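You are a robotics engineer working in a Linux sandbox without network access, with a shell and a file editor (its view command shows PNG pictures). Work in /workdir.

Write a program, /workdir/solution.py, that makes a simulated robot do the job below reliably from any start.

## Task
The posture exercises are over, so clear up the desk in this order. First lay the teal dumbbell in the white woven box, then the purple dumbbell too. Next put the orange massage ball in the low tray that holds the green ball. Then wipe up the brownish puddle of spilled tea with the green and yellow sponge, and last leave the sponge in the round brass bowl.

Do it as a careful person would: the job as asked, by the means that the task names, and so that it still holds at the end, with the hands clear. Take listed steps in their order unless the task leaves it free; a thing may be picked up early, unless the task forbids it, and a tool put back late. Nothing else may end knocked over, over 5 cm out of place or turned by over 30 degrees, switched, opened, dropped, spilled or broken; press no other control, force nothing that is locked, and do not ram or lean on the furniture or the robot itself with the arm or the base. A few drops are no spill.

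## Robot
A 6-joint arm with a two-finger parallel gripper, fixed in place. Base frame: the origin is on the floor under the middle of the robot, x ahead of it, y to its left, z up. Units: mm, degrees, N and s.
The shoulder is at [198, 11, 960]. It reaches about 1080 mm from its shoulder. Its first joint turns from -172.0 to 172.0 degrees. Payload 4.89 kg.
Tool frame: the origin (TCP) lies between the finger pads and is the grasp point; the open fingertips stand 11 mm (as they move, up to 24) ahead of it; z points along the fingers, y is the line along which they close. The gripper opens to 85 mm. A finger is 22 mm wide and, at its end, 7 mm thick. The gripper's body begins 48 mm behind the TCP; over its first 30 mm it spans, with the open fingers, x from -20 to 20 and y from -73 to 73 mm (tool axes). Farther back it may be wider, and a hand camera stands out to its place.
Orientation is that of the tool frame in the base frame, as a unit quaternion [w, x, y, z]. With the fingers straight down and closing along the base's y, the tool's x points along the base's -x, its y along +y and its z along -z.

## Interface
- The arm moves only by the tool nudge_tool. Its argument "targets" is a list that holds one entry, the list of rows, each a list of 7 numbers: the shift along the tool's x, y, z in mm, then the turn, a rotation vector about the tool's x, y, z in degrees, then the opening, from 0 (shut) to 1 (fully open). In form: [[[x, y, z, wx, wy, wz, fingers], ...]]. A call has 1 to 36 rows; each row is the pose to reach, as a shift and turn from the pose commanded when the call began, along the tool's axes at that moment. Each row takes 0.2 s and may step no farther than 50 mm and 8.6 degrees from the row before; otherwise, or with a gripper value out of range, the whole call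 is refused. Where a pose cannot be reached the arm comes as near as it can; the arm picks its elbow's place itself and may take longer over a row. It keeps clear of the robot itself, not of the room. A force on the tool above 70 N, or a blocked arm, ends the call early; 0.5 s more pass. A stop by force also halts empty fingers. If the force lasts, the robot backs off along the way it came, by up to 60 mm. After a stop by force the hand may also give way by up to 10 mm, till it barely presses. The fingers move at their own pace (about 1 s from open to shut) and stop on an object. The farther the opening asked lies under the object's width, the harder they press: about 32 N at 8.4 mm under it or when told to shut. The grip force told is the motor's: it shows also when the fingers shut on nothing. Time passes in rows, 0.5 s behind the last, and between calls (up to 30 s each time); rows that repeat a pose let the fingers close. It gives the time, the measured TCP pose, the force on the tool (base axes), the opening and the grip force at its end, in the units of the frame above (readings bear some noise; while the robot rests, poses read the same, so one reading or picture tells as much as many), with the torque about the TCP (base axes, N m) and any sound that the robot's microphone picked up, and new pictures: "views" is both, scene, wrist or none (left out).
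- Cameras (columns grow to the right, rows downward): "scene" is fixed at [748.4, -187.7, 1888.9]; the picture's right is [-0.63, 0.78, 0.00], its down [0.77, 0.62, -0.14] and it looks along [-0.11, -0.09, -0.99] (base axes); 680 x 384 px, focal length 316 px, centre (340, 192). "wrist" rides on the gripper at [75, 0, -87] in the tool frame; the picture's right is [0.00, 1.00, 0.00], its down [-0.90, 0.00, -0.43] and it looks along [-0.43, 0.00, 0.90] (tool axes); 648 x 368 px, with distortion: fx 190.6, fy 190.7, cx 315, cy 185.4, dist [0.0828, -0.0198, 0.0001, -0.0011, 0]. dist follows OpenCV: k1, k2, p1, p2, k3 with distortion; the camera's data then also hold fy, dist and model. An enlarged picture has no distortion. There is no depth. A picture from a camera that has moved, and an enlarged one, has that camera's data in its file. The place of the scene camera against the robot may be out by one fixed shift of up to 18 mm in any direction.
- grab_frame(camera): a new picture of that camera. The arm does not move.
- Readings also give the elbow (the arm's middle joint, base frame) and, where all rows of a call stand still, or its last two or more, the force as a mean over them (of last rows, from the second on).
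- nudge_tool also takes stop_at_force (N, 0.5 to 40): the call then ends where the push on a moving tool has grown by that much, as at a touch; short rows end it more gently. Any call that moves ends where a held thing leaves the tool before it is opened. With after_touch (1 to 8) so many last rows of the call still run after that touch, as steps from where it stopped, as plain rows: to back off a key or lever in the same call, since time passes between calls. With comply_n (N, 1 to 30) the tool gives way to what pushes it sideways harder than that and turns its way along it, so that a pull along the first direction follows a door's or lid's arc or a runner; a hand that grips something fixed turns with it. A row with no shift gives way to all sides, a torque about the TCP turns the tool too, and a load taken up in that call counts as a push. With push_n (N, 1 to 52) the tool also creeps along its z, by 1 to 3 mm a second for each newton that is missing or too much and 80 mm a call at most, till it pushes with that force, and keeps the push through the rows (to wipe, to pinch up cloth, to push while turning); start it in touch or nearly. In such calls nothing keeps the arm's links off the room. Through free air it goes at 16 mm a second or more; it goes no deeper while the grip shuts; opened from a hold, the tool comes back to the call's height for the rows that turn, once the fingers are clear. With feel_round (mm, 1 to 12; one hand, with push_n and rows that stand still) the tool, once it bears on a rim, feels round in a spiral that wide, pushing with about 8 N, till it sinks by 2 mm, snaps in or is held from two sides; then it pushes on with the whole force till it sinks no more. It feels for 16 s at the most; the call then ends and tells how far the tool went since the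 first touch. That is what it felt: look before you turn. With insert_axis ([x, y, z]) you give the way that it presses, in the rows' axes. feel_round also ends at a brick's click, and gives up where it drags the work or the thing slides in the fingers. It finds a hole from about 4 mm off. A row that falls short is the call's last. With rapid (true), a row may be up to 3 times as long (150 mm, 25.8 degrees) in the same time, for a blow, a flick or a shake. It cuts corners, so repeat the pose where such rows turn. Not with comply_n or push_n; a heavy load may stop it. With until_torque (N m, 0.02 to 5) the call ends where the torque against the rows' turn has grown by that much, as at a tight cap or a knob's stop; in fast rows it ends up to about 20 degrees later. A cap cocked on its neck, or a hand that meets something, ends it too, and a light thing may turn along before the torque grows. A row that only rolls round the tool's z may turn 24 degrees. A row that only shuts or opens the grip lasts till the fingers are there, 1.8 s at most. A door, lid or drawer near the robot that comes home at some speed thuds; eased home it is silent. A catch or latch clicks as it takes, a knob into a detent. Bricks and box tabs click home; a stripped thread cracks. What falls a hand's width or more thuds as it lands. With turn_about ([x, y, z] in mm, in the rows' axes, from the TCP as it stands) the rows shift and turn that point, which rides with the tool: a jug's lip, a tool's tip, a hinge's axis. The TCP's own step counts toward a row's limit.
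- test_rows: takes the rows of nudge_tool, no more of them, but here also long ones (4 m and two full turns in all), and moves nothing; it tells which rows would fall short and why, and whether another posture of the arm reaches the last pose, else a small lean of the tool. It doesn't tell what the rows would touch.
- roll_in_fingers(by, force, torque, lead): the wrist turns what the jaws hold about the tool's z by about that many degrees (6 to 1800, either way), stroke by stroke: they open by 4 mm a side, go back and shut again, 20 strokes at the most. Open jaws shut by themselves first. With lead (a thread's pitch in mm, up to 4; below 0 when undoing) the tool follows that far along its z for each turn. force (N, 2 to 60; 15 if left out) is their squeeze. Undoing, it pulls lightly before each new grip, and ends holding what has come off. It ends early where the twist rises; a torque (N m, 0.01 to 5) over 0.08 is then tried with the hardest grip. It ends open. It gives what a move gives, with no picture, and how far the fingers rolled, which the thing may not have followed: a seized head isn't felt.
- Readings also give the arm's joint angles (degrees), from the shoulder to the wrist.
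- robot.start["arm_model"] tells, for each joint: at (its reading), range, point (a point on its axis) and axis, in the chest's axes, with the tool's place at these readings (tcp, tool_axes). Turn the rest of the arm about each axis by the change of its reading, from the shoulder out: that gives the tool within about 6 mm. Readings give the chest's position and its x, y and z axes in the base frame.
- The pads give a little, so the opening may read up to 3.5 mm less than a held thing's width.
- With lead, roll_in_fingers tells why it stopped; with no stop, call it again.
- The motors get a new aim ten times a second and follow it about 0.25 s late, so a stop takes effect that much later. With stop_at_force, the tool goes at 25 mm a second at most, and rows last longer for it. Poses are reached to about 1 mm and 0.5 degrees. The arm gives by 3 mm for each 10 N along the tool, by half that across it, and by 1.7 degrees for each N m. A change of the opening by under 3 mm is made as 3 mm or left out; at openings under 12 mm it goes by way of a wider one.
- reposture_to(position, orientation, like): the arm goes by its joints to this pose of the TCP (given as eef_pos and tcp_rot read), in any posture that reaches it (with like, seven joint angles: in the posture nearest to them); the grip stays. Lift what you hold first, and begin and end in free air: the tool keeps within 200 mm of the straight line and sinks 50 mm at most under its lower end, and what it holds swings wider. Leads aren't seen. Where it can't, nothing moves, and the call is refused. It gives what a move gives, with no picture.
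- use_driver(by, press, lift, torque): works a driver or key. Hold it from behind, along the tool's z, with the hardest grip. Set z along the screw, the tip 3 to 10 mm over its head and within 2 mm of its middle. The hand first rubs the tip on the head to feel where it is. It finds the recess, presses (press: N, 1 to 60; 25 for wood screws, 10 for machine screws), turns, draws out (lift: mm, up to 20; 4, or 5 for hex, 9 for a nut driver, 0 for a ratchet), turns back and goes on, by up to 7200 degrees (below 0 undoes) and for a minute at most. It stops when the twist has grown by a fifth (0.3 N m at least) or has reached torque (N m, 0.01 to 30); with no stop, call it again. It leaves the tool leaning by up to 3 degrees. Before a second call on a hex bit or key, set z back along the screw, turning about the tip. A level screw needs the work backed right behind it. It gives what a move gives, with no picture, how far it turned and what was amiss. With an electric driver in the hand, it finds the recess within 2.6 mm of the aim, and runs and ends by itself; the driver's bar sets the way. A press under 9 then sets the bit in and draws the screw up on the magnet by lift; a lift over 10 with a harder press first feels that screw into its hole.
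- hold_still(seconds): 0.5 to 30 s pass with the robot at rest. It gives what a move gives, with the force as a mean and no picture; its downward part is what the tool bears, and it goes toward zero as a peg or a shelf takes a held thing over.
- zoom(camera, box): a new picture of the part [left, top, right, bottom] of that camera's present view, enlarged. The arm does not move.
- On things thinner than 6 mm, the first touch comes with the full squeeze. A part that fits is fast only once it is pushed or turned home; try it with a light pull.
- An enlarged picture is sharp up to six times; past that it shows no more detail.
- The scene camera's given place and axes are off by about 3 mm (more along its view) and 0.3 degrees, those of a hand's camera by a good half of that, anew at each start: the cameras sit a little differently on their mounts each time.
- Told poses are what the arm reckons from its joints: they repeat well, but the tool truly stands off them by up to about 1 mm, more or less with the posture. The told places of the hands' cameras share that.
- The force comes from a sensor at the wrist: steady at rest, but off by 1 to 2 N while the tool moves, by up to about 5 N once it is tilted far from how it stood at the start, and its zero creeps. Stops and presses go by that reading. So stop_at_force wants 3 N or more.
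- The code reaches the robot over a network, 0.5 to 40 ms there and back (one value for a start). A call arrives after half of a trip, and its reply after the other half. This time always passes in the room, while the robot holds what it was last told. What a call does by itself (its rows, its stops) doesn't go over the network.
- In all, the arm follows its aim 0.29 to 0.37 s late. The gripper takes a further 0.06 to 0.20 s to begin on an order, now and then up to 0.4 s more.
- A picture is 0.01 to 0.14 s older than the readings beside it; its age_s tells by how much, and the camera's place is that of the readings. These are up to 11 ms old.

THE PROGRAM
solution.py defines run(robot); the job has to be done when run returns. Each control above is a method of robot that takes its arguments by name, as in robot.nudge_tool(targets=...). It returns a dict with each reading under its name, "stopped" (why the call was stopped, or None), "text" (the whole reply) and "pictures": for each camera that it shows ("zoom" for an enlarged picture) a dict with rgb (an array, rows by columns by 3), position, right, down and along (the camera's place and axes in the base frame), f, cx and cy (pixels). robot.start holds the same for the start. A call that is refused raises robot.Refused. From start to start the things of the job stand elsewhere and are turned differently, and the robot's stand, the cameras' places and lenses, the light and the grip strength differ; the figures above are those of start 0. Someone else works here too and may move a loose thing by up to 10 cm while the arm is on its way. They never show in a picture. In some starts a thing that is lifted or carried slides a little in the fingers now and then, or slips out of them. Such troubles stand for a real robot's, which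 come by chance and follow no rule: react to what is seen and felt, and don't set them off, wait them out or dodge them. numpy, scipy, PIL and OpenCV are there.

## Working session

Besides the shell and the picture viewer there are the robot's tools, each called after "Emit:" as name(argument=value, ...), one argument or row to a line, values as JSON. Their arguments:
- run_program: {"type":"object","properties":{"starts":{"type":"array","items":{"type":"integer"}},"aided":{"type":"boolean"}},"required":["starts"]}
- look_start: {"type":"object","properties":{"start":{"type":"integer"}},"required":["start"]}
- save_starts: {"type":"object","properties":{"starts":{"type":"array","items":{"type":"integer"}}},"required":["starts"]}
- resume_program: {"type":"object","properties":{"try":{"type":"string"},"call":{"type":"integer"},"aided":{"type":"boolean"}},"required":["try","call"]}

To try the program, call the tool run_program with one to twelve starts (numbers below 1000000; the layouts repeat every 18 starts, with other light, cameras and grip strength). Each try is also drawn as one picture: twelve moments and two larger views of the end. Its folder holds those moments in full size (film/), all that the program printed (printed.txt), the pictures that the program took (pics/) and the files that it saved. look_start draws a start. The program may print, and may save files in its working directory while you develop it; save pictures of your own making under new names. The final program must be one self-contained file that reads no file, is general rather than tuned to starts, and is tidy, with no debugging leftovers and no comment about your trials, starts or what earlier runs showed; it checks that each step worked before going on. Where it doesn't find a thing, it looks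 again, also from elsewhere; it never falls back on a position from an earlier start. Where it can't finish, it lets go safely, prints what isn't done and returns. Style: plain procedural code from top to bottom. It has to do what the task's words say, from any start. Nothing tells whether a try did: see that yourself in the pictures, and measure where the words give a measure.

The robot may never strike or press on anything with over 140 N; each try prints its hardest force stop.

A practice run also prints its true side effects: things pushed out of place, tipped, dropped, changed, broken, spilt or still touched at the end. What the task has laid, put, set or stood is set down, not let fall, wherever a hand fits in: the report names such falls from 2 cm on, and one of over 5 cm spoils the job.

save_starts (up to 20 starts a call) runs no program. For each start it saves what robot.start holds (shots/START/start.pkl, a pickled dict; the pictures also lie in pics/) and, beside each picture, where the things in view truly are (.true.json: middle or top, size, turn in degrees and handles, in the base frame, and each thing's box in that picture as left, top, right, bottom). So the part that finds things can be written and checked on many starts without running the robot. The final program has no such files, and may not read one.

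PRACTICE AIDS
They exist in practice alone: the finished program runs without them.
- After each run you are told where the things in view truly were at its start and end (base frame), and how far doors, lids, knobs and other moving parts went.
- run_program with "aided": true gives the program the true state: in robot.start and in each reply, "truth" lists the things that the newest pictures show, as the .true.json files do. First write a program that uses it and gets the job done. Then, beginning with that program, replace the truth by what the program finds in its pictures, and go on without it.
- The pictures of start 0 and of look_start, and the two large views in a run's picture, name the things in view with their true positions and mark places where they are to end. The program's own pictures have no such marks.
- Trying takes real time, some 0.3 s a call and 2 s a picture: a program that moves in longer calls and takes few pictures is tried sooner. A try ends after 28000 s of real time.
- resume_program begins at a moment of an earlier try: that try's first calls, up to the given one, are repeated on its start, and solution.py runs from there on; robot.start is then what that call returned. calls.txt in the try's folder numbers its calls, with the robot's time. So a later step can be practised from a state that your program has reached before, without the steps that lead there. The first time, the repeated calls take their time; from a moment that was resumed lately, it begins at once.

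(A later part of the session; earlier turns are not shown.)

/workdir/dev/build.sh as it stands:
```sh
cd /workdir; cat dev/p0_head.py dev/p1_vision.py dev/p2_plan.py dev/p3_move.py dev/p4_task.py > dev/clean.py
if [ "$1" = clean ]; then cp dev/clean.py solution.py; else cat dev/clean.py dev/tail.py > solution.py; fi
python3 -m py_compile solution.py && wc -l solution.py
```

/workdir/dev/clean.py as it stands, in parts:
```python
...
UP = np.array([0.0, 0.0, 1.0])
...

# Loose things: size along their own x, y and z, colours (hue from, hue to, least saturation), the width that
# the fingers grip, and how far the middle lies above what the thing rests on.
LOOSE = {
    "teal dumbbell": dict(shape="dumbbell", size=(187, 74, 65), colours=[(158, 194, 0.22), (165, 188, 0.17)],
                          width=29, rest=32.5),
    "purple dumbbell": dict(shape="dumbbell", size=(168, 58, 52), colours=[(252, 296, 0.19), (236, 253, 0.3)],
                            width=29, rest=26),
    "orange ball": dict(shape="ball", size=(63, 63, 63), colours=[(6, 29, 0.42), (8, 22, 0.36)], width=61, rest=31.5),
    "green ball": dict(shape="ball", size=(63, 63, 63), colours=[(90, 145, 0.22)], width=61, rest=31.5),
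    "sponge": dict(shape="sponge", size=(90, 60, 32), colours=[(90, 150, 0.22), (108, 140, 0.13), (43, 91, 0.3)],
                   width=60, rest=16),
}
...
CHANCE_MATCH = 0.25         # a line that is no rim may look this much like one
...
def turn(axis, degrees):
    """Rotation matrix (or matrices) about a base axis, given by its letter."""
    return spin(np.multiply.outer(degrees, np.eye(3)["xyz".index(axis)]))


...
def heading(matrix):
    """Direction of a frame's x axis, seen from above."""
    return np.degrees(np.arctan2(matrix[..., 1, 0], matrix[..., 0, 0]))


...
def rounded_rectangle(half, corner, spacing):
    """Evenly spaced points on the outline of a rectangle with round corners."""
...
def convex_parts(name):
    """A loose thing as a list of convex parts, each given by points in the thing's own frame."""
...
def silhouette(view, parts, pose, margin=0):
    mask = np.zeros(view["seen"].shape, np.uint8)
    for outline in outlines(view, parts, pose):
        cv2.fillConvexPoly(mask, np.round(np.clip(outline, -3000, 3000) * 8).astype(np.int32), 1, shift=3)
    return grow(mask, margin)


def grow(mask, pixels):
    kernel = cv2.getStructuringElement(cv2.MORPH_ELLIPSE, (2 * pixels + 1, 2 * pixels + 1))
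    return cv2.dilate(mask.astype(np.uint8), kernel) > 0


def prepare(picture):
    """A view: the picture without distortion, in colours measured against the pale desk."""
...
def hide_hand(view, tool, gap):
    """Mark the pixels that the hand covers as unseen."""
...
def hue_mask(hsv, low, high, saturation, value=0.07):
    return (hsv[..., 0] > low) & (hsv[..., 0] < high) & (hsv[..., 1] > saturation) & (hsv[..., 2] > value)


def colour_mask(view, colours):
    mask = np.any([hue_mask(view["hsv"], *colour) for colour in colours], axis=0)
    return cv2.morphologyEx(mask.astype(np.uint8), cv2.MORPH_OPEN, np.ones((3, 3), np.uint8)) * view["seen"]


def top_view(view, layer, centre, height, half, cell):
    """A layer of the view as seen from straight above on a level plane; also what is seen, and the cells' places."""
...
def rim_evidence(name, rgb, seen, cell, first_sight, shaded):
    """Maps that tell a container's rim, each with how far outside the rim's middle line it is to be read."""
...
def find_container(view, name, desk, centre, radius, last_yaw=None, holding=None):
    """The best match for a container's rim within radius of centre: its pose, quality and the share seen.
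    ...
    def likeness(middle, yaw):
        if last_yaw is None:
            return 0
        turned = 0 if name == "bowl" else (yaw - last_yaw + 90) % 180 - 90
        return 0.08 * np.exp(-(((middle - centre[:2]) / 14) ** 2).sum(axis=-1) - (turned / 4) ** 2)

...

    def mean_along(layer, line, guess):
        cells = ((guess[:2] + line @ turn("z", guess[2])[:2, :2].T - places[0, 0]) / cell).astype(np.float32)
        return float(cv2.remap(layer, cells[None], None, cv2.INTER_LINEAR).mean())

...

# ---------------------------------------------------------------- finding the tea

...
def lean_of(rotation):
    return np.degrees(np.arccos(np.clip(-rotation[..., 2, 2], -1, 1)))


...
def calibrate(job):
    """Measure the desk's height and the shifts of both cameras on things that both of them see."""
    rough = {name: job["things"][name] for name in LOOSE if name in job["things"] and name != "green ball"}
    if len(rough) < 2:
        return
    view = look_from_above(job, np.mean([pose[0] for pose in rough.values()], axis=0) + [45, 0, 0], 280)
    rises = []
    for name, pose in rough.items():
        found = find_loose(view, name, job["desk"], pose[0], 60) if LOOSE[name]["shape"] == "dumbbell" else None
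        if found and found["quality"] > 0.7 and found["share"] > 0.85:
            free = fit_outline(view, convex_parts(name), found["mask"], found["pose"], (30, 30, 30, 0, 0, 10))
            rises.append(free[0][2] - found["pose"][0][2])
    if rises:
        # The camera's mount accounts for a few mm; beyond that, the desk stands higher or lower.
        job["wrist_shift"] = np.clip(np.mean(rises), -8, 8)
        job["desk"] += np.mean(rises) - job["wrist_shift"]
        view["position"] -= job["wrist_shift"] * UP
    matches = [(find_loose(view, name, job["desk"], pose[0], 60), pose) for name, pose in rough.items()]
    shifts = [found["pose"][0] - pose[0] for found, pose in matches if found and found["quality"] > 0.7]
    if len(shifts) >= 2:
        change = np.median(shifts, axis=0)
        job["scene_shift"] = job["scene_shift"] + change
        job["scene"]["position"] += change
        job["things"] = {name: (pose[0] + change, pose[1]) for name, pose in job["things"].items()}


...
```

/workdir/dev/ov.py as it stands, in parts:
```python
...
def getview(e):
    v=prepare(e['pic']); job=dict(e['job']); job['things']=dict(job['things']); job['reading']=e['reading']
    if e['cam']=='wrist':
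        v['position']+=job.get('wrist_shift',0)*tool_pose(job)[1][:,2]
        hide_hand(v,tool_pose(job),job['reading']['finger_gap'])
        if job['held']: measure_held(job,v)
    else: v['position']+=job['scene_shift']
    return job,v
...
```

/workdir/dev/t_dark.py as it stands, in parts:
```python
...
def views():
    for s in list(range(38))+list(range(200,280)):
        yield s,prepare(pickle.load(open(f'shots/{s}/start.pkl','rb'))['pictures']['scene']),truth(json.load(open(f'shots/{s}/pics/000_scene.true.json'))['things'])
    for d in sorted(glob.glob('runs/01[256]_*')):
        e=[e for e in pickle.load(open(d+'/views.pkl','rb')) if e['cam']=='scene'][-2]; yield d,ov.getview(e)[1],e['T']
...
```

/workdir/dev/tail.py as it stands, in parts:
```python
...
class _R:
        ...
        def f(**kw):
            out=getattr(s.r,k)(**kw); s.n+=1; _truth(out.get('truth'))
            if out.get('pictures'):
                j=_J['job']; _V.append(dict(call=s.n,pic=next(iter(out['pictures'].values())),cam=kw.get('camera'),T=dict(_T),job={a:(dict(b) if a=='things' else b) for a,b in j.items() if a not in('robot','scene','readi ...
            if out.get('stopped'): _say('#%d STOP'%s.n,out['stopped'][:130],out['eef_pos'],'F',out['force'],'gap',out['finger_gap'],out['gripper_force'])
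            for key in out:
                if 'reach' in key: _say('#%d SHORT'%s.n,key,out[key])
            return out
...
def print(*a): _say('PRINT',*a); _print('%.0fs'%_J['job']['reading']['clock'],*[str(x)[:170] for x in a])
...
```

```bash
cd /workdir && sed -n '/== lay the teal/,/#70/p' runs/030_start2026/log.txt | cut -c1-200 | head -60; echo; grep -E 'cont (box|bowl|tray)|PRINT|touch' runs/030_start2027/log.txt | cut -c1-170
```

```text
 57.4 == lay the teal dumbbell in the box None
 57.4 plan grasp purple dumbbell at [ 678.4 -354.5  750.3] lean 22 j6 127 spare 293 58.0 2.8s
 64.1 #30  loose orange ball q 0.96 s 0.55 [697.5 -82.9 746.5] err [-0.5 -0.9  0.5] 
 64.1 #30  loose green ball -
 64.1 #30  loose sponge q 0.98 s 0.82 [586.6 -96.3 731. ] err [-0.4 -2.3  0. ] 1.3 tilt 0 
 64.1 #30  loose purple dumbbell q 0.96 s 0.92 [ 682.7 -354.3  741. ] err [-0.3 -1.3  0. ] 0.1 tilt 0 
 64.1 plan grasp purple dumbbell at [ 679.  -353.2  750.3] lean 22 j6 127 spare 293 58.0 1.3s
 67.3 #32  track purple dumbbell q 0.97 [-0.2 -0.1  0. ] err [-0.6 -1.4  0. ] -0.0 tilt 0
 67.3 #32  track purple dumbbell q 0.97 [-0.2 -0.1 -0.2] err [-0.6 -1.4 -0.2] -0.0 tilt 0
 67.3 wrist -0.3
 71.1 #34  track purple dumbbell q 0.98 [-1.  -0.3  0. ] err [-1.4 -1.6  0. ] -0.2 tilt 0
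 73.4 #35 fingers 0 28.9 26.8 F [-2.2, 3.6, 1.0] [678.9, -352.2, 749.8]
 77.0 #38 STOP stopped in row 4: the held thing left the tool; the commanded pose is now the measured one [678.9, -353.9, 913.0] F [0.1, -0.1, 1.2] gap 0.0 9.6
 78.5 PRINT lay the purple dumbbell in the box: stopped in row 4: the held thing left the tool; the commanded pose is now the measured one
 86.9 #42  cont box q 0.73 s 1.00 [ 673.2 -718.9  715. ] err [-0.8  7.1] 0.1 tilt 0
 86.9 #42  cont bowl q 0.78 s 1.00 [863.2  72.2 715. ] err [-0.8 -2.8]
 86.9 #42  loose teal dumbbell q 0.86 s 0.95 [ 672.5 -669.4  756. ] err [-2.5  6.6  0. ] -0.3 tilt 0 
 86.9 #42  loose purple dumbbell q 0.90 s 0.94 [ 695.6 -543.   741. ] err [-1.4  4.   0. ] -0.2 tilt 60 
 86.9 #42  loose orange ball q 0.84 s 1.08 [698.6 -82.9 746.5] err [ 0.6 -0.9  0.5] 
 86.9 #42  loose green ball q 0.94 s 1.07 [ 870.1 -149.4  746.5] err [-2.9  1.6 -5.5] 
 86.9 #42  loose sponge q 0.96 s 1.05 [586.8 -93.9 731. ] err [-0.2  0.1  0. ] -0.8 tilt 0 
 86.9 #43  cont tray q 0.84 s 1.00 [ 884.6 -186.7  715. ] err [-2.4  1.3] -0.3 tilt 0
 86.9 plan grasp purple dumbbell at [ 695.8 -535.6  751.6] lean 35 j6 133 spare 158 46.0 0.4s
 94.4 #45  loose teal dumbbell -
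 94.4 #45  loose green ball -
 94.4 #45  loose purple dumbbell q 0.93 s 0.90 [ 696.2 -549.   741. ] err [-0.8 -2.   0. ] 0.2 tilt 60 
 94.4 plan grasp purple dumbbell None None 0.4s
 99.3 #47  loose teal dumbbell q 0.96 s 0.94 [ 675.7 -675.5  756. ] err [0.7 0.5 0. ] -0.1 tilt 0 
 99.3 #47  loose purple dumbbell q 0.94 s 0.92 [ 697.7 -547.1  741. ] err [ 0.7 -0.1  0. ] 0.4 tilt 60 
 99.3 plan grasp purple dumbbell None None 0.4s
 99.3 PRINT lay the purple dumbbell in the box: there is no room or reach to grasp the purple dumbbell
108.0 #51  cont box q 0.73 s 1.00 [ 673.2 -718.9  715. ] err [-0.8  7.1] 0.1 tilt 0
108.0 #51  cont bowl q 0.78 s 1.00 [863.1  72.3 715. ] err [-0.9 -2.7]
108.0 #51  loose teal dumbbell q 0.86 s 0.95 [ 672.5 -669.5  756. ] err [-2.5  6.5  0. ] -0.3 tilt 0 
108.0 #51  loose purple dumbbell q 0.90 s 0.94 [ 695. -543.  741.] err [-2.  4.  0.] -0.3 tilt 60 
108.0 #51  loose orange ball q 0.84 s 1.08 [698.6 -82.8 746.5] err [ 0.6 -0.8  0.5] 
108.0 #51  loose green ball q 0.94 s 1.07 [ 870.2 -149.5  746.5] err [-2.8  1.5 -5.5] 
108.0 #51  loose sponge q 0.97 s 1.06 [587.  -93.9 731. ] err [0.  0.1 0. ] -0.5 tilt 0 
108.0 #52  cont tray q 0.84 s 1.00 [ 884.5 -186.7  715. ] err [-2.5  1.3] -0.2 tilt 0
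108.0 plan grasp purple dumbbell at [ 695.2 -535.6  751.6] lean 35 j6 133 spare 158 46.0 0.4s
115.5 #54  loose teal dumbbell -
115.5 #54  loose green ball -
115.5 #54  loose purple dumbbell q 0.94 s 0.91 [ 696.4 -549.   741. ] err [-0.6 -2.   0. ] 0.4 tilt 60 
115.5 plan grasp purple dumbbell None None 0.4s
120.4 #56  loose teal dumbbell q 0.96 s 0.94 [ 675.6 -675.7  756. ] err [0.6 0.3 0. ] 0.0 tilt 0 
120.4 #56  loose purple dumbbell q 0.94 s 0.93 [ 697.6 -546.9  741. ] err [0.6 0.1 0. ] 0.4 tilt 60 
120.4 plan grasp purple dumbbell at [ 697.7 -539.5  751.6] lean 35 j6 133 spare 155 46.0 0.4s
125.4 #58  loose teal dumbbell -
125.4 #58  loose green ball -
125.4 #58  loose purple dumbbell q 0.94 s 0.90 [ 696.4 -549.1  741. ] err [-0.6 -2.1  0. ] 0.3 tilt 60 
125.4 plan grasp purple dumbbell None None 0.4s
130.3 #60  loose teal dumbbell q 0.96 s 0.94 [ 675.9 -675.8  756. ] err [0.9 0.2 0. ] 0.1 tilt 0 
130.3 #60  loose purple dumbbell q 0.94 s 0.93 [ 698.1 -547.1  741. ] err [ 1.1 -0.1  0. ] 0.4 tilt 60 
130.3 plan grasp purple dumbbell None None 0.4s
130.3 PRINT lay the purple dumbbell in the box: there is no room or reach to grasp the purple dumbbell
139.1 #64  cont box q 0.73 s 1.00 [ 673.2 -718.9  715. ] err [-0.8  7.1] 0.1 tilt 0
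139.1 #64  cont bowl q 0.78 s 1.00 [863.1  72.2 715. ] err [-0.9 -2.8]
139.1 #64  loose teal dumbbell q 0.86 s 0.95 [ 672.7 -669.5  756. ] err [-2.3  6.5  0. ] -0.3 tilt 0 
139.1 #64  loose purple dumbbell q 0.90 s 0.94 [ 695.2 -543.   741. ] err [-1.8  4.   0. ] -0.2 tilt 60 
139.1 #64  loose orange ball q 0.84 s 1.08 [698.6 -82.9 746.5] err [ 0.6 -0.9  0.5] 

  5.0 #2  cont box q 0.70 s 1.00 [ 672.4 -547.4  715. ] err [2.4 2.6] -0.0 tilt 0
  5.0 #2  cont bowl q 0.67 s 1.00 [846.1 164.2 715. ] err [ 5.1 -4.8]
  5.0 #3  cont tray q 0.87 s 1.00 [885.2 -56.7 715. ] err [ 3.2 -2.7] -0.5 tilt 0
 31.3 #17  cont box q 0.63 s 0.57 [ 672.6 -544.9  715. ] err [2.6 5.1] 0.7 tilt 0
 39.2 #20  cont box q 0.46 s 0.10 [ 674.  -555.6  715. ] err [ 3.  -5.6] 1.7 tilt 0
 39.2 #20 touch True at [ 676.1 -495.2  767.2] lean 22 j6 -43 spare 47 dz 24.1 F [1.1, 0.4, -19.9]
 47.1 #24  cont box q 0.76 s 0.74 [ 667.8 -546.1  715. ] err [-0.2  4.9] 1.2 tilt 0
 66.5 #36  cont box q 0.93 s 0.51 [ 667.6 -548.5  715. ] err [-0.4  2.5] 0.2 tilt 0
 76.0 #40 touch True at [ 675.3 -598.6  752.5] lean 4 j6 -39 spare 45 dz 6.8 F [0.0, 0.0, -9.2]
 82.9 #44  cont box q 0.84 s 0.75 [ 667.6 -548.5  715. ] err [-0.4  2.5] 0.0 tilt 0
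102.5 #55  cont tray q 0.89 s 0.62 [882.8 -54.4 715. ] err [ 0.8 -0.4] -0.9 tilt 0
110.9 #59  cont tray q 0.50 s 0.64 [883.5 -52.1 715. ] err [1.5 1.9] 0.2 tilt 0
110.9 #59 touch True at [895.7 -19.7 765. ] lean 0 j6 56 spare 82 dz -4.2 F [0.4, -0.1, -0.4]
117.0 #63  cont tray q 0.84 s 0.94 [882.8 -54.1 715. ] err [ 0.8 -0.1] 0.5 tilt 0
136.0 #74  cont bowl q 0.35 s 0.35 [841.2 166.9 715. ] err [ 0.2 -2.1]
136.0 #74  cont tray q 0.68 s 1.00 [884.8 -55.6 715. ] err [ 2.8 -1.6] 0.8 tilt 0
186.2 #102  cont bowl q 0.46 s 0.89 [843.6 170.9 715. ] err [2.6 1.9]
186.2 #102  cont tray q 0.25 s 0.00 [884.8 -55.6 715. ] err [ 2.8 -1.6] 0.8 tilt 0
232.8 #126  cont bowl q 0.45 s 0.37 [821.  205.6 715. ] err [-20.   36.6]
232.8 #126  cont tray q 0.67 s 0.82 [884.8 -55.3 715. ] err [ 2.8 -1.3] 1.1 tilt 0
235.9 #128  cont bowl q 0.69 s 0.22 [841.4 174.5 715. ] err [0.4 5.5]
237.6 #130  cont bowl q 0.47 s 0.15 [845.1 168.4 715. ] err [ 4.1 -0.6]
239.2 #132  cont bowl q 0.53 s 0.21 [845.4 169.4 715. ] err [4.4 0.4]
239.2 PRINT leave the sponge in the bowl: the bowl is not where it was
264.0 #142  cont box q 0.70 s 1.00 [ 667.4 -544.9  715. ] err [-0.6  6.1] -0.0 tilt 0
264.0 #143  cont tray q 0.93 s 1.00 [881.3 -52.4 715. ] err [-0.7  1.6] 0.4 tilt 0
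269.9 #145  cont bowl q 0.56 s 0.42 [ 488.5 -369.5  715. ] err [-352.5 -538.5]
273.6 #147  cont bowl q 0.63 s 1.00 [840.6 171.1 715. ] err [-0.4  2.1]
291.0 #158  cont bowl q 0.65 s 0.66 [841.4 170.  715. ] err [0.4 1. ]
300.1 #162  cont bowl q 0.82 s 0.56 [841.6 170.3 715. ] err [0.6 1.3]
300.1 #162 touch True at [845.  169.  774.7] lean 0 j6 18 spare 115 dz -11.0 F [-0.9, 0.1, 2.7]
306.4 #166  cont bowl q 0.63 s 1.00 [841.  171.7 715. ] err [0.  2.7]
312.8 #168  cont box q 0.70 s 1.00 [ 667.4 -544.9  715. ] err [-0.6  6.1] -0.0 tilt 0
312.8 #169  cont tray q 0.93 s 1.00 [881.3 -52.4 715. ] err [-0.7  1.6] 0.4 tilt 0
321.0 #171  cont bowl q 0.71 s 0.93 [839.8 172.  715. ] err [-1.2  3. ]
321.0 PRINT Done.
```

```bash
cd /workdir && sed -n 1,45p runs/030_start2027/log.txt | cut -c1-220; cat runs/029_start2027/pics/021_wrist.json | head -c 900
```

```text
  5.0 #2  cont box q 0.70 s 1.00 [ 672.4 -547.4  715. ] err [2.4 2.6] -0.0 tilt 0
  5.0 #2  cont bowl q 0.67 s 1.00 [846.1 164.2 715. ] err [ 5.1 -4.8]
  5.0 #2  loose teal dumbbell q 0.91 s 1.00 [ 665.  -201.   747.5] err [ 5.  -1.  -0.5] -0.4 tilt 0 
  5.0 #2  loose purple dumbbell q 0.91 s 0.99 [ 635.9 -316.9  741. ] err [4.9 0.1 0. ] 0.2 tilt 0 
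  5.0 #2  loose orange ball q 0.85 s 1.08 [754.8 -73.  746.5] err [ 4.8 -3.   0.5] 
  5.0 #2  loose green ball q 0.91 s 1.07 [872.5 -94.2 746.5]  
  5.0 #2  loose sponge q 0.98 s 1.06 [655.3 -40.7 731. ] err [ 5.3 -0.7  0. ] 0.5 tilt 0 
  5.0 #3  cont tray q 0.87 s 1.00 [885.2 -56.7 715. ] err [ 3.2 -2.7] -0.5 tilt 0
  5.0 == look over the desk None
 11.1 calib [-3.9  4.5  0. ] 715.0 wrist 1.2
 11.1 == measure the cameras None
 11.1 plan grasp teal dumbbell at [ 662.1 -196.5  753.4] lean 10 j6 -28 spare 246 58.0 0.8s
 14.1 #7  loose purple dumbbell q 0.93 s 0.92 [ 631.3 -312.5  741. ] err [0.3 4.5 0. ] 0.1 tilt 0 
 14.1 #7  loose orange ball q 0.86 s 0.72 [748.5 -72.7 746.5] err [-1.5 -2.7  0.5] 
 14.1 #7  loose green ball -
 14.1 #7  loose sponge q 0.98 s 1.03 [648.8 -40.4 731. ] err [-1.2 -0.4  0. ] 0.4 tilt 0 
 14.1 #7  loose teal dumbbell q 0.91 s 0.95 [ 660.4 -196.4  747.5] err [ 0.4  3.6 -0.5] 0.0 tilt 0 
 14.1 plan grasp teal dumbbell at [ 661.4 -196.4  753.4] lean 10 j6 -28 spare 247 58.0 0.5s
 16.5 #9  track teal dumbbell q 0.84 [ 0.4 -0.   0. ] err [ 0.8  3.5 -0.5] 0.0 tilt 0
 16.5 #9  track teal dumbbell q 0.90 [-0.6 -0.7 -4.8] err [-0.2  2.9 -5.3] 0.1 tilt 0
 16.5 wrist 1.2
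 20.1 #11  track teal dumbbell q 0.84 [ 1.1 -1.1  0. ] err [ 1.5  2.5 -0.5] -1.1 tilt 0
 22.4 #12 fingers 0 28.4 30.1 F [1.5, -7.2, -0.5] [661.6, -199.5, 753.5]
 31.3 #17  track teal dumbbell q 0.91 [-0.5  3.7 -6.2] err [-0.4  4.2  4.3] 0.6 tilt 1
 31.3 #17  held teal dumbbell in tool [-0.4 -0.  12.3] pitch 21.4 roll 1.9 err [-0.5  0.5  4.3] 0.6 tilt 1 gap 28.8 29.6 F [0.7, 0.6, -20.1]
 31.3 #17  cont box q 0.63 s 0.57 [ 672.6 -544.9  715. ] err [2.6 5.1] 0.7 tilt 0
 31.3 #17  loose purple dumbbell q 0.79 s 0.92 [ 631.6 -318.6  741. ] err [ 0.6 -1.6  0. ] 0.5 tilt 0 
 33.0 #19 STOP stopped in row 27: the force on the tool changed by as much as was asked; the commanded pose now lies on the row's line, as far al [676.1, -495.0, 791.3] F [1.1, 0.4, -19.9] gap 28.8 29.6
 39.2 #20  track teal dumbbell q 0.98 [-2.9  2.7 -9.3] err [-2.   3.  -4.6] 0.4 tilt 12
 39.2 #20  held teal dumbbell in tool [-1.1 -0.  22.1] pitch 7.7 roll -1.3 err [-2.   0.6 -4.7] 0.4 tilt 12 gap 28.8 29.6 F [1.1, 0.4, -19.9]
 39.2 #20  cont box q 0.46 s 0.10 [ 674.  -555.6  715. ] err [ 3.  -5.6] 1.7 tilt 0
 39.2 #20 touch True at [ 676.1 -495.2  767.2] lean 22 j6 -43 spare 47 dz 24.1 F [1.1, 0.4, -19.9]
 39.2 TRUTH MOVED teal dumbbell [ 671. -495.  775.] -> [ 659. -496.  756.]
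 42.1 #21 fingers 46 46.4 0.0 F [0.6, 0.6, -0.6] [675.5, -495.7, 790.5]
 47.1 #24  cont box q 0.76 s 0.74 [ 667.8 -546.1  715. ] err [-0.2  4.9] 1.2 tilt 0
 47.1 #24  loose purple dumbbell q 0.85 s 0.93 [ 629.9 -316.8  741. ] err [-1.1  0.2  0. ] 0.4 tilt 0 
 47.1 #24  loose teal dumbbell q 0.94 s 0.91 [ 657.3 -492.9  756. ] err [-1.7  3.1  0. ] -0.1 tilt 0 
 47.1 == lay the teal dumbbell in the box None
 47.1 plan grasp purple dumbbell at [ 631.3 -312.5  747. ] lean 0 j6 -16 spare 271 58.0 0.4s
 50.3 #26  loose orange ball q 0.83 s 1.03 [747.5 -72.  746.5] err [-2.5 -2.   0.5] 
 50.3 #26  loose sponge q 0.98 s 0.98 [649.8 -42.2 731. ] err [-0.2 -2.2  0. ] -0.1 tilt 0 
 50.3 #26  loose teal dumbbell q 0.21 s 0.73 [ 622.  -536.4  747.5] err [-37.  -40.4  -8.5] 1.7 tilt 0 
 50.3 #26  loose purple dumbbell q 0.92 s 0.90 [ 631.9 -314.1  741. ] err [0.9 2.9 0. ] 0.1 tilt 0 
 50.3 plan grasp purple dumbbell at [ 631.9 -314.1  747. ] lean 0 j6 -16 spare 269 58.0 0.4s
 52.7 #28  track purple dumbbell q 0.92 [0.1 0.  0. ] err [1.  2.9 0. ] -0.0 tilt 0
{"position": [609.9, -490.1, 1016.5], "right": [0.0104, 0.9999, -0.0101], "down": [0.9644, -0.0074, 0.2643], "along": [0.2642, -0.0125, -0.9644], "f": 190.6, "cx": 315.0, "cy": 185.4, "fy": 190.7, "dist": [0.0828, -0.0198, 0.0001, -0.0011, 0], "model": "radial", "age_s": 0.033}
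```

```bash
cd /workdir && cat > dev/t_2027.py <<'E'
import sys,glob,json,cv2,numpy as np
sys.path.insert(0,'dev'); import clean as C
from PIL import Image
np.set_printoptions(precision=1,suppress=True)
def load(p):
    j=json.load(open(p[:-4]+'.json')); j['rgb']=np.array(Image.open(p).convert('RGB')); return j
def view_of(p):
    v=C.prepare(load(p)); cam=np.column_stack([v['right'],v['down'],v['along']]); loc=np.array([[0,1,0],[-.9026,0,-.4305],[-.4305,0,.9026]]).T
    R=cam@loc.T; tool=(v['position']-R@[75,0,-87],R); C.hide_hand(v,tool,29)
    v['seen']&=~C.grow(C.colour_mask(v,C.LOOSE['teal dumbbell']['colours']),4); return v,tool
if __name__=='__main__':
  T=[]
  for n in ('021','023','025'):
    v,tool=view_of(f'runs/029_start2027/pics/{n}_wrist.png'); print(tool[0],C.lean_of(tool[1]))
    for dz in (-6,0,6,12):
        v2=dict(v,position=v['position']+dz*C.UP); f=C.find_container(v2,'box',715,np.array([670,-545,715.]),125,90); print(n,dz,f['pose'][0],'q %.2f s %.2f'%(f['quality'],f['share']))
    rgb,seen,pl=C.top_view(v,v['rgb'],np.array([670,-550.]),847,200,2.5); ev=C.rim_evidence('box',rgb,seen,2.5,False,True)[0][0]
    im=np.hstack([np.clip(rgb[:,:,::-1]*200,0,255)*seen[...,None],np.dstack([(ev/.65*seen+1)*127]*3)]).astype('u1'); im=cv2.resize(im,None,fx=3,fy=3,interpolation=cv2.INTER_NEAREST)
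    for q in C.rounded_rectangle((115,145),24,10): cv2.circle(im,tuple((((q+200)/2.5+.5)*3).round().astype(int)),1,(0,0,255),-1); cv2.circle(im,tuple((((q+200)/2.5+.5+[161,0])*3).round().astype(int)),1,(0,0,255),-1)
    T.append(im)
  cv2.imwrite('dev/t.png',np.vstack(T))
E
python3 dev/t_2027.py; grep -h 'touch True' runs/0{15,16,21,26,27,28}_*/log.txt | awk '{z=$0; sub(/.*dz /,"",z); split(z,a," "); f=$0; sub(/.*, /,"",f); if (f+0< -6) print a[1]}' | sort -n | awk '{a[NR]=$1} END{print NR, a[1],a[int(NR*.1)],a[int(NR/2)],a[int(NR*.9)],a[NR-2],a[NR-1],a[NR]}'
```

```text
[ 668.3 -491.7  917.6] 10.182843384022803
021 -6 [ 673.4 -533.8  715. ] q 0.50 s 0.55
021 0 [ 672.2 -545.   715. ] q 0.75 s 0.55
021 6 [ 669.6 -547.5  715. ] q 0.87 s 0.56
021 12 [ 668.9 -555.9  715. ] q 0.49 s 0.56
[ 668.3 -491.8  977.3] 10.182843384022803
023 -6 [ 675. -550.  715.] q 0.32 s 0.55
023 0 [ 670. -545.  715.] q 0.70 s 0.57
023 6 [ 669.4 -547.4  715. ] q 0.80 s 0.57
023 12 [ 669.9 -550.   715. ] q 0.50 s 0.55
[ 668.4 -492.1 1037.7] 10.18149508364976
025 -6 [ 669.9 -540.1  715. ] q 0.23 s 0.53
025 0 [ 669.3 -545.2  715. ] q 0.59 s 0.54
025 6 [ 670.  -547.5  715. ] q 0.70 s 0.55
025 12 [ 670. -550.  715.] q 0.72 s 0.49
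84 -1.7 -0.8 1.7 5.7 11.6 13.0 24.0
```

View /workdir/dev/t.png

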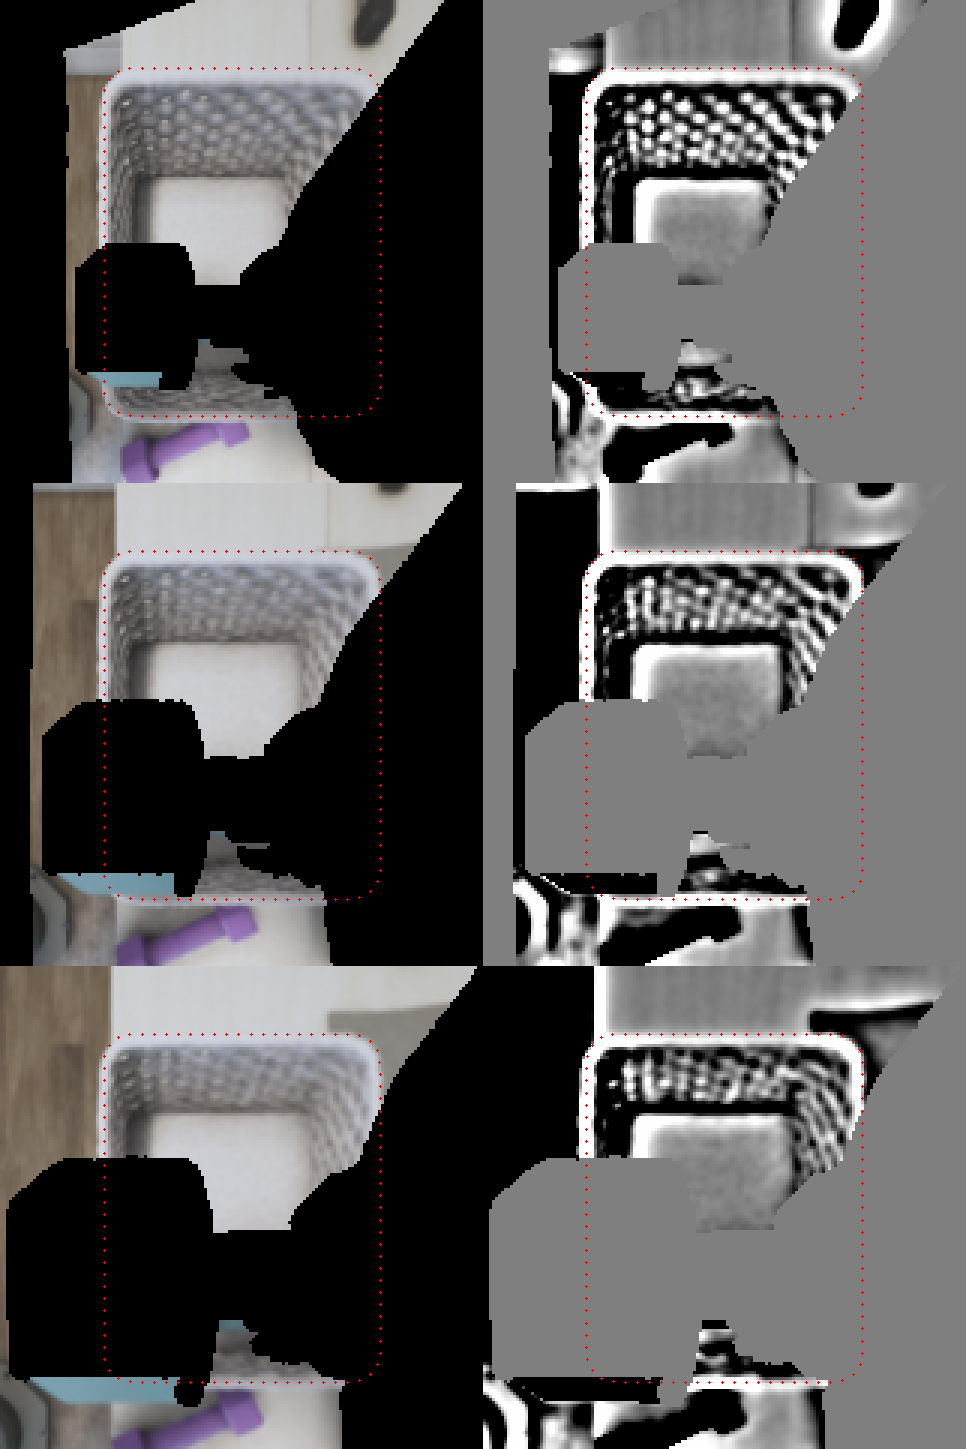

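```bash
cd /workdir && cat > dev/t_teal.py <<'E'
import sys,pickle,glob
sys.path.insert(0,'dev'); import ov; from ov import *
np.set_printoptions(precision=2,suppress=True,linewidth=200)
tiles=[]
for d in ('030_start2027','028_start227'):
    V=pickle.load(open(f'runs/{d}/views.pkl','rb'))
    W=[e for e in V if e['cam']=='wrist']
    sel=[W[0]]+[e for e in W if 'teal dumbbell' in e['job']['things'] and not e['job']['held'] and np.linalg.norm(e['pic']['position']-e['T']['teal dumbbell'][0])<200][:1]+[e for e in W if e['job']['held']=='teal dumbbell'][:1]
    for e in sel:
        v=prepare(e['pic']); m=colour_mask(v,LOOSE['teal dumbbell']['colours'])>0
        near=grow(m,8)&~m&hue_mask(v['hsv'],150,230,0.15)
        if e['job']['held']: near=grow(m,20)&~m&hue_mask(v['hsv'],150,230,0.15)
        print(d,e['call'],m.sum(),near.sum(),np.percentile(v['hsv'][near],[10,50,90],axis=0).T.tolist() if near.any() else '')
        im=np.clip(v['rgb'][:,:,::-1]*210,0,255).astype('u1').copy(); cs,_=cv2.findContours(m.astype('u1'),cv2.RETR_LIST,cv2.CHAIN_APPROX_NONE); cv2.drawContours(im,cs,-1,(0,0,255),1); tiles.append(cv2.resize(im[:,130:520],None,fx=1.3,fy=1.3))
cv2.imwrite('dev/t.png',np.vstack([np.hstack(tiles[:3]),np.hstack(tiles[3:])]))
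E
python3 dev/t_teal.py | sed -E 's/([0-9]\.[0-9]{2})[0-9]+/\1/g'
```

```text
030_start2027 5 3959 306 [[166.99, 175.32, 190.66], [0.16, 0.40, 0.43], [0.15, 0.62, 0.86]]
030_start2027 9 11608 1045 [[188.55, 194.37, 195.46], [0.17, 0.35, 0.38], [0.53, 0.85, 0.89]]
030_start2027 17 20200 1933 [[183.02, 194.70, 195.92], [0.16, 0.30, 0.32], [0.27, 0.80, 0.84]]
028_start227 5 4153 272 [[174.71, 177.66, 188.45], [0.15, 0.38, 0.44], [0.14, 0.64, 0.89]]
028_start227 15 13559 129 [[163.13, 174.56, 185.94], [0.15, 0.16, 0.17], [0.44, 0.58, 0.85]]
028_start227 24 27562 522 [[168.52, 185.59, 192.93], [0.15, 0.17, 0.21], [0.19, 0.39, 0.72]]
```

View /workdir/dev/t.png

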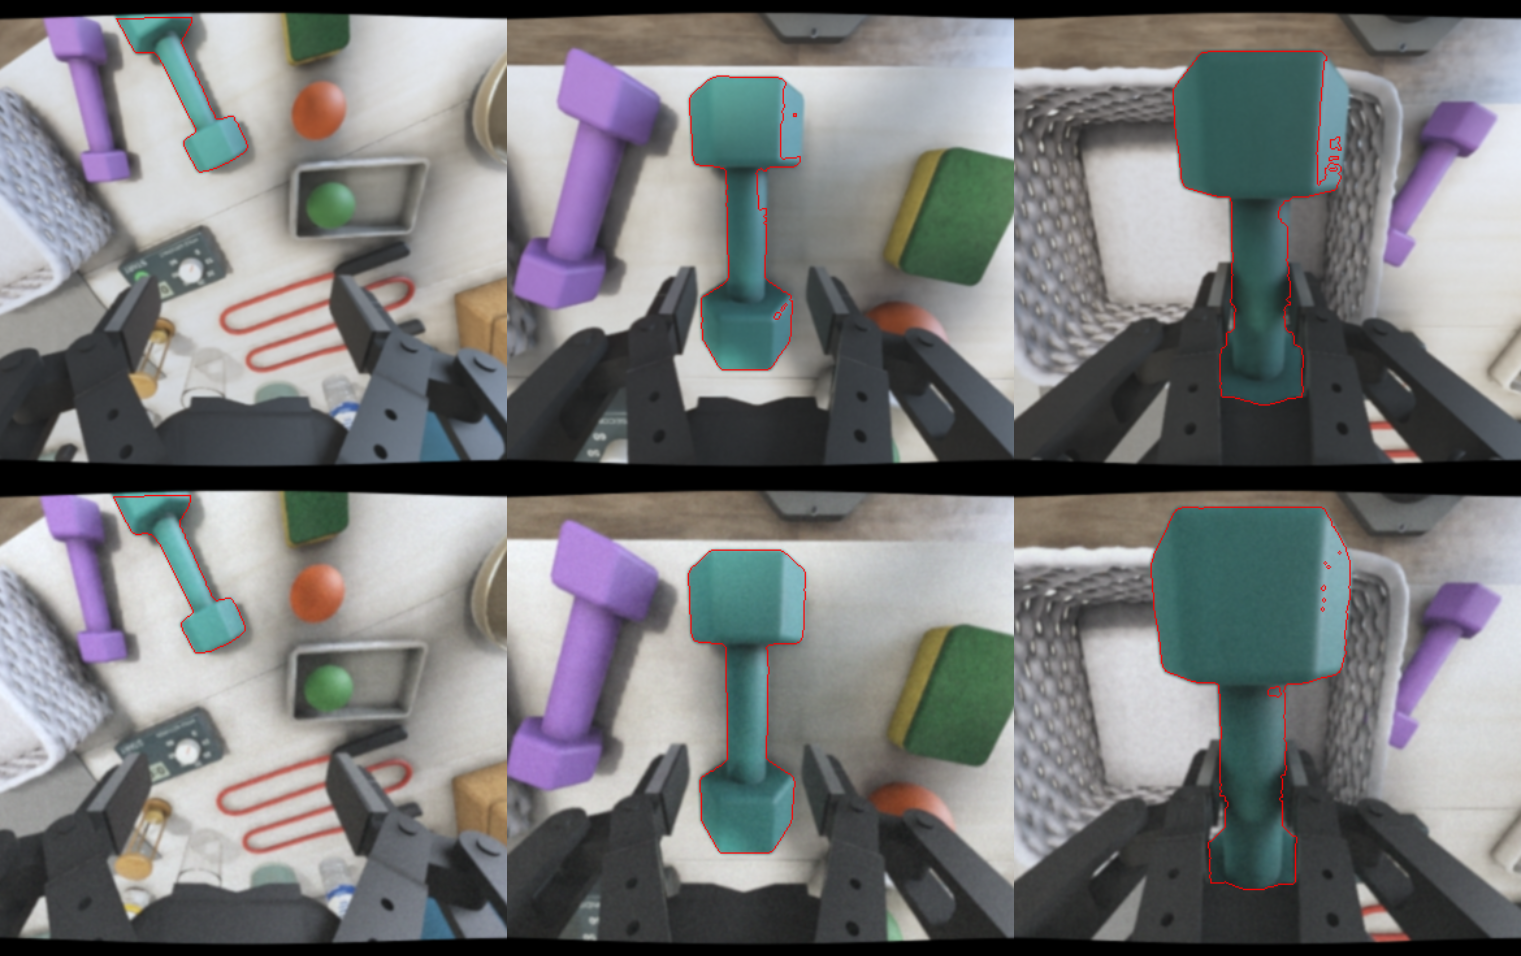

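```bash
cd /workdir && cat dev/t_scene2.py; cat dev/t_cal.py; cat > dev/t_calview.py <<'E'
import sys,pickle,glob
sys.path.insert(0,'dev'); import ov; from ov import *
np.set_printoptions(precision=1,suppress=True,linewidth=200)
res={}
for d in sorted(glob.glob('runs/012_*')+glob.glob('runs/015_*')[:6]):
    V=pickle.load(open(d+'/views.pkl','rb')); e=[e for e in V if e['cam']=='wrist'][0]
    job,v=getview(e); out=[]
    for off in (0,-30,-60,-75,-90,-120):
        v2=dict(v,position=v['position']+[off,0,0]); k=''
        for n in ('teal dumbbell','purple dumbbell','orange ball','sponge'):
            s=silhouette(v2,convex_parts(n),(e['T'][n][0],turn('z',e['T'][n][1])),3); k+='1' if v['seen'][s].all() else '.'
        out.append(k)
    print(d,*out)
E
python3 dev/t_calview.py
```

```text
import sys,pickle,json
sys.path.insert(0,'dev'); from t_scene import *
Q={}
for s in range(int(sys.argv[1]),int(sys.argv[2])):
    v=prepare(pickle.load(open(f'shots/{s}/start.pkl','rb'))['pictures']['scene'])
    raw=json.load(open(f'shots/{s}/pics/000_scene.true.json'))['things']; T=truth(raw); mid=np.array([850,-140,960.])
    F={n:find_loose(v,n,715,mid,750) for n in LOOSE}
    for n in ('box','bowl'): F[n]=find_container(v,n,715,mid,750)
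    if F['green ball']: g=F['green ball']['pose'][0]; F['tray']=find_container(v,'tray',715,g,80,None,g)
    sh=np.median([F[n]['pose'][0][:2]-T[n][0][:2] for n in T if F.get(n)],0); bad=[]
    for n,f in F.items():
        if f is None: bad.append(n+' NONE'); continue
        e=np.linalg.norm(f['pose'][0][:2]-T[n][0][:2]-sh) if n in T else 0
        Q.setdefault(n,[]).append(f['quality'])
        if e>12 or f['quality']<(0.65 if n in LOOSE else 0.52): bad.append('%s q %.2f e %.0f'%(n,f['quality'],e))
    P=sorted([p for p in tan_patches(v,715,mid,700,2.5) if p['area']>800],key=lambda p:p['oddness'])
    if not P or P[0]['oddness']>2.0 or (len(P)>1 and P[1]['oddness']<3.2) or not 3500<P[0]['area']<8000: bad.append('tea '+str([(round(float(p['oddness']),1),int(p['area']),middle_of(p['points']).round().tolist()) for p in P[:2]]))
    if bad: print(s,bad)
print({n:np.percentile(q,[0,10,50]).round(2).tolist() for n,q in Q.items()})
import sys,pickle,glob
sys.path.insert(0,'dev'); from ov import *
np.set_printoptions(precision=1,suppress=True,linewidth=200)
R=[]
for f in sorted(sum([glob.glob(p+'/views.pkl') for p in sys.argv[1:]],[])):
    V=[e for e in pickle.load(open(f,'rb')) if e['cam']=='wrist']; row=[]
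    used=V[1]['job']['wrist_shift']
    # rises in the calibration view, the first approach view, the 70 mm view, the grasp view, the first held view
    def rise(e,name):
        e['job']['wrist_shift']=0.; e['job']['held']=None; job,v=getview(e); T=e['T'][name]
        P=(T[0]+[0,0,-.5 if 'teal' in name else 0],turn('z',T[1]))
        t=track_loose(v,name,P,(30,30,30,0,0,10),np.eye(3)); return t['pose'][0][2]-P[0][2] if t['quality']>.85 else np.nan
    H=next(e for e in V if e['job']['held']=='teal dumbbell'); i=V.index(H) if False else [k for k,e in enumerate(V) if e is H][0]
    row=[used,rise(V[0],'teal dumbbell'),rise(V[0],'purple dumbbell'),rise(V[0],'sponge'),rise(V[0],'orange ball'),rise(V[i-3],'teal dumbbell'),rise(V[i-2],'teal dumbbell'),rise(V[i-1],'teal dumbbell')]
    R.append(row); print(f[5:-10].ljust(12),np.array(row))
R=np.array(R); print('mean',np.nanmean(R,0),'sd',np.nanstd(R,0)); D=R-R[:,-1:]; print('minus close: mean',np.nanmean(D,0),'sd',np.nanstd(D,0))
runs/012_start18 .11. .11. 111. 111. 111. 1111
runs/012_start19 .11. .11. .11. .11. 111. 111.
runs/012_start20 .11. .11. .11. .111 1111 1111
runs/012_start21 .11. 1111 1111 1111 1111 1111
runs/012_start22 .11. 111. 111. 111. 111. 1111
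runs/012_start23 .11. 111. 1.1. 1.1. 1.1. 1.11
runs/012_start24 .11. 111. 111. 111. 111. 1111
runs/012_start25 .11. 111. 111. 111. 111. 1111
runs/012_start26 .11. .11. 1.1. 1.1. 1.11 1.11
runs/012_start27 .111 111. 111. 111. 111. 1.11
runs/012_start28 .11. 111. 111. 111. 111. 111.
runs/012_start29 ..1. .11. 111. 1111 1111 1111
runs/015_start30 .11. .11. 111. 111. 111. 111.
runs/015_start31 .11. 111. 111. 111. 111. 1111
runs/015_start32 .11. .11. 1111 1111 1.11 1.11
runs/015_start36 .11. .11. 1.1. 1.1. 1.1. 1.11
runs/015_start37 .11. .11. .11. .11. 111. 111.
runs/015_start40 .11. 111. 111. 111. 111. 1111
```

```bash
cd /workdir && cp dev/clean.py dev/clean_v2.py && python3 - <<'E'
def rep(a,b):
    global s
    assert s.count(a)==1,a
    s=s.replace(a,b)
p='dev/p1_vision.py'; s=open(p).read()
old=s[s.index('    def mean_along(layer, line, guess):'):s.index('# ---------------------------------------------------------------- finding the tea')]
new='''    # A guess is x, y and yaw, and by how much the camera is higher over the rim than it is taken to be.
    foot, depth = view["position"][:2], view["position"][2] - rim_height

    def mean_along(layer, line, guess):
        points = foot + (guess[:2] + line @ turn("z", guess[2])[:2, :2].T - foot) * depth / (depth + guess[3])
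        cells = ((points - places[0, 0]) / cell).astype(np.float32)
        return float(cv2.remap(layer, cells[None], None, cv2.INTER_LINEAR).mean())

    def share(guess):
        return mean_along(seen.astype(np.float32), layers[0][1], guess)

    def quality(guess):
        along_rim = sum(mean_along(*layer, guess) for layer in layers) / max(share(guess), 0.35)
        return CHANCE_MATCH + along_rim - (guess[3] / 35) ** 2

    guesses = [np.append(best[1], 0)]
    if last_yaw is not None:
        guesses += [np.array([*centre[:2], last_yaw, higher]) for higher in (-5, 5)]
    fits = [minimize(lambda guess: -quality(guess) - likeness(guess[:2], guess[2]), first, method="Nelder-Mead",
                     options=dict(initial_simplex=first + np.eye(5, 4, -1) * [1.5, 1.5, 1.5, 3], xatol=0.1))
            for first in guesses]
    fit = min(fits, key=lambda result: result.fun).x
    return dict(pose=(np.append(fit[:2], desk), turn("z", fit[2])), quality=quality(fit), share=share(fit))


'''
s=s.replace(old,new); open(p,'w').write(s)
p='dev/p0_head.py'; s=open(p).read()
rep('''    "teal dumbbell": dict(shape="dumbbell", size=(187, 74, 65), colours=[(158, 194, 0.22), (165, 188, 0.17)],
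                          width=29, rest=32.5),''','''    "teal dumbbell": dict(shape="dumbbell", size=(187, 74, 65), width=29, rest=32.5,
                          colours=[(158, 194, 0.22), (165, 188, 0.17), (193, 202, 0.25, 0.62)]),''')
rep('''    "purple dumbbell": dict(shape="dumbbell", size=(168, 58, 52), colours=[(252, 296, 0.19), (236, 253, 0.3)],
                            width=29, rest=26),''','''    "purple dumbbell": dict(shape="dumbbell", size=(168, 58, 52), width=29, rest=26,
                            colours=[(252, 296, 0.19), (236, 253, 0.3)]),''')
rep('''# Loose things: size along their own x, y and z, colours (hue from, hue to, least saturation), the width that
# the fingers grip, and how far the middle lies above what the thing rests on.''','''# Loose things: size along their own x, y and z, the width that the fingers grip, how far the middle lies above
# what the thing rests on, and colours (hue from, hue to, least saturation and, where it matters, least value).''')
rep('''    "orange ball": dict(shape="ball", size=(63, 63, 63), colours=[(6, 29, 0.42), (8, 22, 0.36)], width=61, rest=31.5),
    "green ball": dict(shape="ball", size=(63, 63, 63), colours=[(90, 145, 0.22)], width=61, rest=31.5),
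    "sponge": dict(shape="sponge", size=(90, 60, 32), colours=[(90, 150, 0.22), (108, 140, 0.13), (43, 91, 0.3)],
                   width=60, rest=16),''','''    "orange ball": dict(shape="ball", size=(63, 63, 63), width=61, rest=31.5, colours=[(6, 29, 0.42), (8, 22, 0.36)]),
    "green ball": dict(shape="ball", size=(63, 63, 63), width=61, rest=31.5, colours=[(90, 145, 0.22)]),
    "sponge": dict(shape="sponge", size=(90, 60, 32), width=60, rest=16,
                   colours=[(90, 150, 0.22), (108, 140, 0.13), (43, 91, 0.3)]),''')
open(p,'w').write(s)
p='dev/p4_task.py'; s=open(p).read()
rep('''axis=0) + [45, 0, 0], 280)''','''axis=0) - [40, 0, 0], 280)''')
rep('''        if found and found["quality"] > 0.7 and found["share"] > 0.85:
            free''','''        if found and found["quality"] > 0.7 and view["seen"][grow(found["mask"], 2)].all():
            free''')
open(p,'w').write(s)
E
sh dev/build.sh
cat > dev/t_scale.py <<'E'
import sys,pickle,glob,time
sys.path.insert(0,'dev'); import ov; from ov import *
import clean_v2 as O
np.set_printoptions(precision=2,suppress=True,linewidth=200)
R={}
for d in sorted(sum([glob.glob('runs/'+p) for p in sys.argv[1:]],[])):
    seen=set()
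    for e in pickle.load(open(d+'/views.pkl','rb')):
        h=e['job']['held']
        if e['cam']!='wrist' or not h or h in seen: continue
        n={'orange ball':'tray','sponge':'bowl'}.get(h,'box')
        if n not in e['job']['things'] or np.linalg.norm(e['T'][n][0][:2]-np.array(e['reading']['eef_pos'][:2]))>70 : continue
        seen.add(h); job,v=getview(e); c,ax=job['things'][n]
        for dz in (0,-8,8):
            v2=dict(v,position=v['position']+dz*UP); row=[]
            for F in (O.find_container,ov.find_container):
                t=time.process_time(); f=F(v2,n,715,c,125,heading(ax)); row+=[f['quality'],np.linalg.norm(f['pose'][0][:2]-e['T'][n][0][:2]),time.process_time()-t]
            R.setdefault((n,dz),[]).append(row)
for k in sorted(R):
    a=np.array(R[k]); print(k,len(a),'old q min/med',a[:,0].min().round(2),np.median(a[:,0]).round(2),'err med/max',np.median(a[:,1]).round(1),a[:,1].max().round(1),'| new q',a[:,3].min().round(2),np.median(a[:,3]).round(2),'err',np.median(a[:,4]).round(1),a[:,4].max().round(1),'t',a[:,2].mean().round(2),a[:,5].mean().round(2))
E
(python3 dev/t_scale.py '016_*' > dev/o1.txt 2>&1 & python3 dev/t_scale.py '028_*' '030_*' '021_*' > dev/o2.txt 2>&1; wait); cat dev/o1.txt; echo; cat dev/o2.txt
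```

```text
1581 solution.py
('bowl', -8) 12 old q min/med 0.54 0.71 err med/max 1.3 3.1 | new q 0.63 0.78 err 2.1 3.6 t 0.03 0.07
('bowl', 0) 12 old q min/med 0.68 0.78 err med/max 1.8 3.6 | new q 0.7 0.79 err 2.0 4.4 t 0.03 0.07
('bowl', 8) 12 old q min/med 0.62 0.67 err med/max 4.7 6.8 | new q 0.69 0.74 err 1.8 7.0 t 0.03 0.07
('box', -8) 24 old q min/med 0.44 0.51 err med/max 11.5 17.3 | new q 0.67 0.84 err 2.5 11.1 t 0.09 0.11
('box', 0) 24 old q min/med 0.7 0.88 err med/max 2.3 8.5 | new q 0.7 0.89 err 2.4 6.1 t 0.09 0.11
('box', 8) 24 old q min/med 0.32 0.5 err med/max 8.6 12.5 | new q 0.4 0.85 err 2.2 11.9 t 0.09 0.12
('tray', -8) 12 old q min/med 0.68 0.74 err med/max 1.7 3.7 | new q 0.85 0.88 err 1.4 3.7 t 0.07 0.09
('tray', 0) 12 old q min/med 0.89 0.93 err med/max 1.7 4.3 | new q 0.89 0.94 err 1.7 3.6 t 0.07 0.09
('tray', 8) 12 old q min/med 0.73 0.84 err med/max 2.0 4.9 | new q 0.84 0.9 err 2.1 4.7 t 0.07 0.09

('bowl', -8) 12 old q min/med 0.59 0.68 err med/max 1.9 4.1 | new q 0.62 0.77 err 1.8 6.2 t 0.03 0.07
('bowl', 0) 12 old q min/med 0.66 0.76 err med/max 1.8 5.5 | new q 0.67 0.79 err 1.9 5.8 t 0.03 0.07
('bowl', 8) 12 old q min/med 0.61 0.66 err med/max 4.3 7.8 | new q 0.62 0.72 err 1.9 8.2 t 0.03 0.07
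('box', -8) 23 old q min/med 0.42 0.5 err med/max 12.6 19.9 | new q 0.66 0.82 err 2.6 4.8 t 0.09 0.11
('box', 0) 23 old q min/med 0.66 0.88 err med/max 2.2 5.6 | new q 0.7 0.9 err 2.3 4.5 t 0.08 0.11
('box', 8) 23 old q min/med 0.34 0.45 err med/max 7.6 12.0 | new q 0.41 0.85 err 2.5 9.4 t 0.09 0.11
('tray', -8) 12 old q min/med 0.53 0.69 err med/max 2.1 7.6 | new q 0.82 0.85 err 1.5 4.1 t 0.07 0.09
('tray', 0) 12 old q min/med 0.88 0.9 err med/max 1.9 3.8 | new q 0.88 0.91 err 2.3 3.4 t 0.07 0.08
('tray', 8) 12 old q min/med 0.76 0.84 err med/max 2.6 4.6 | new q 0.84 0.9 err 2.4 4.2 t 0.07 0.09
```

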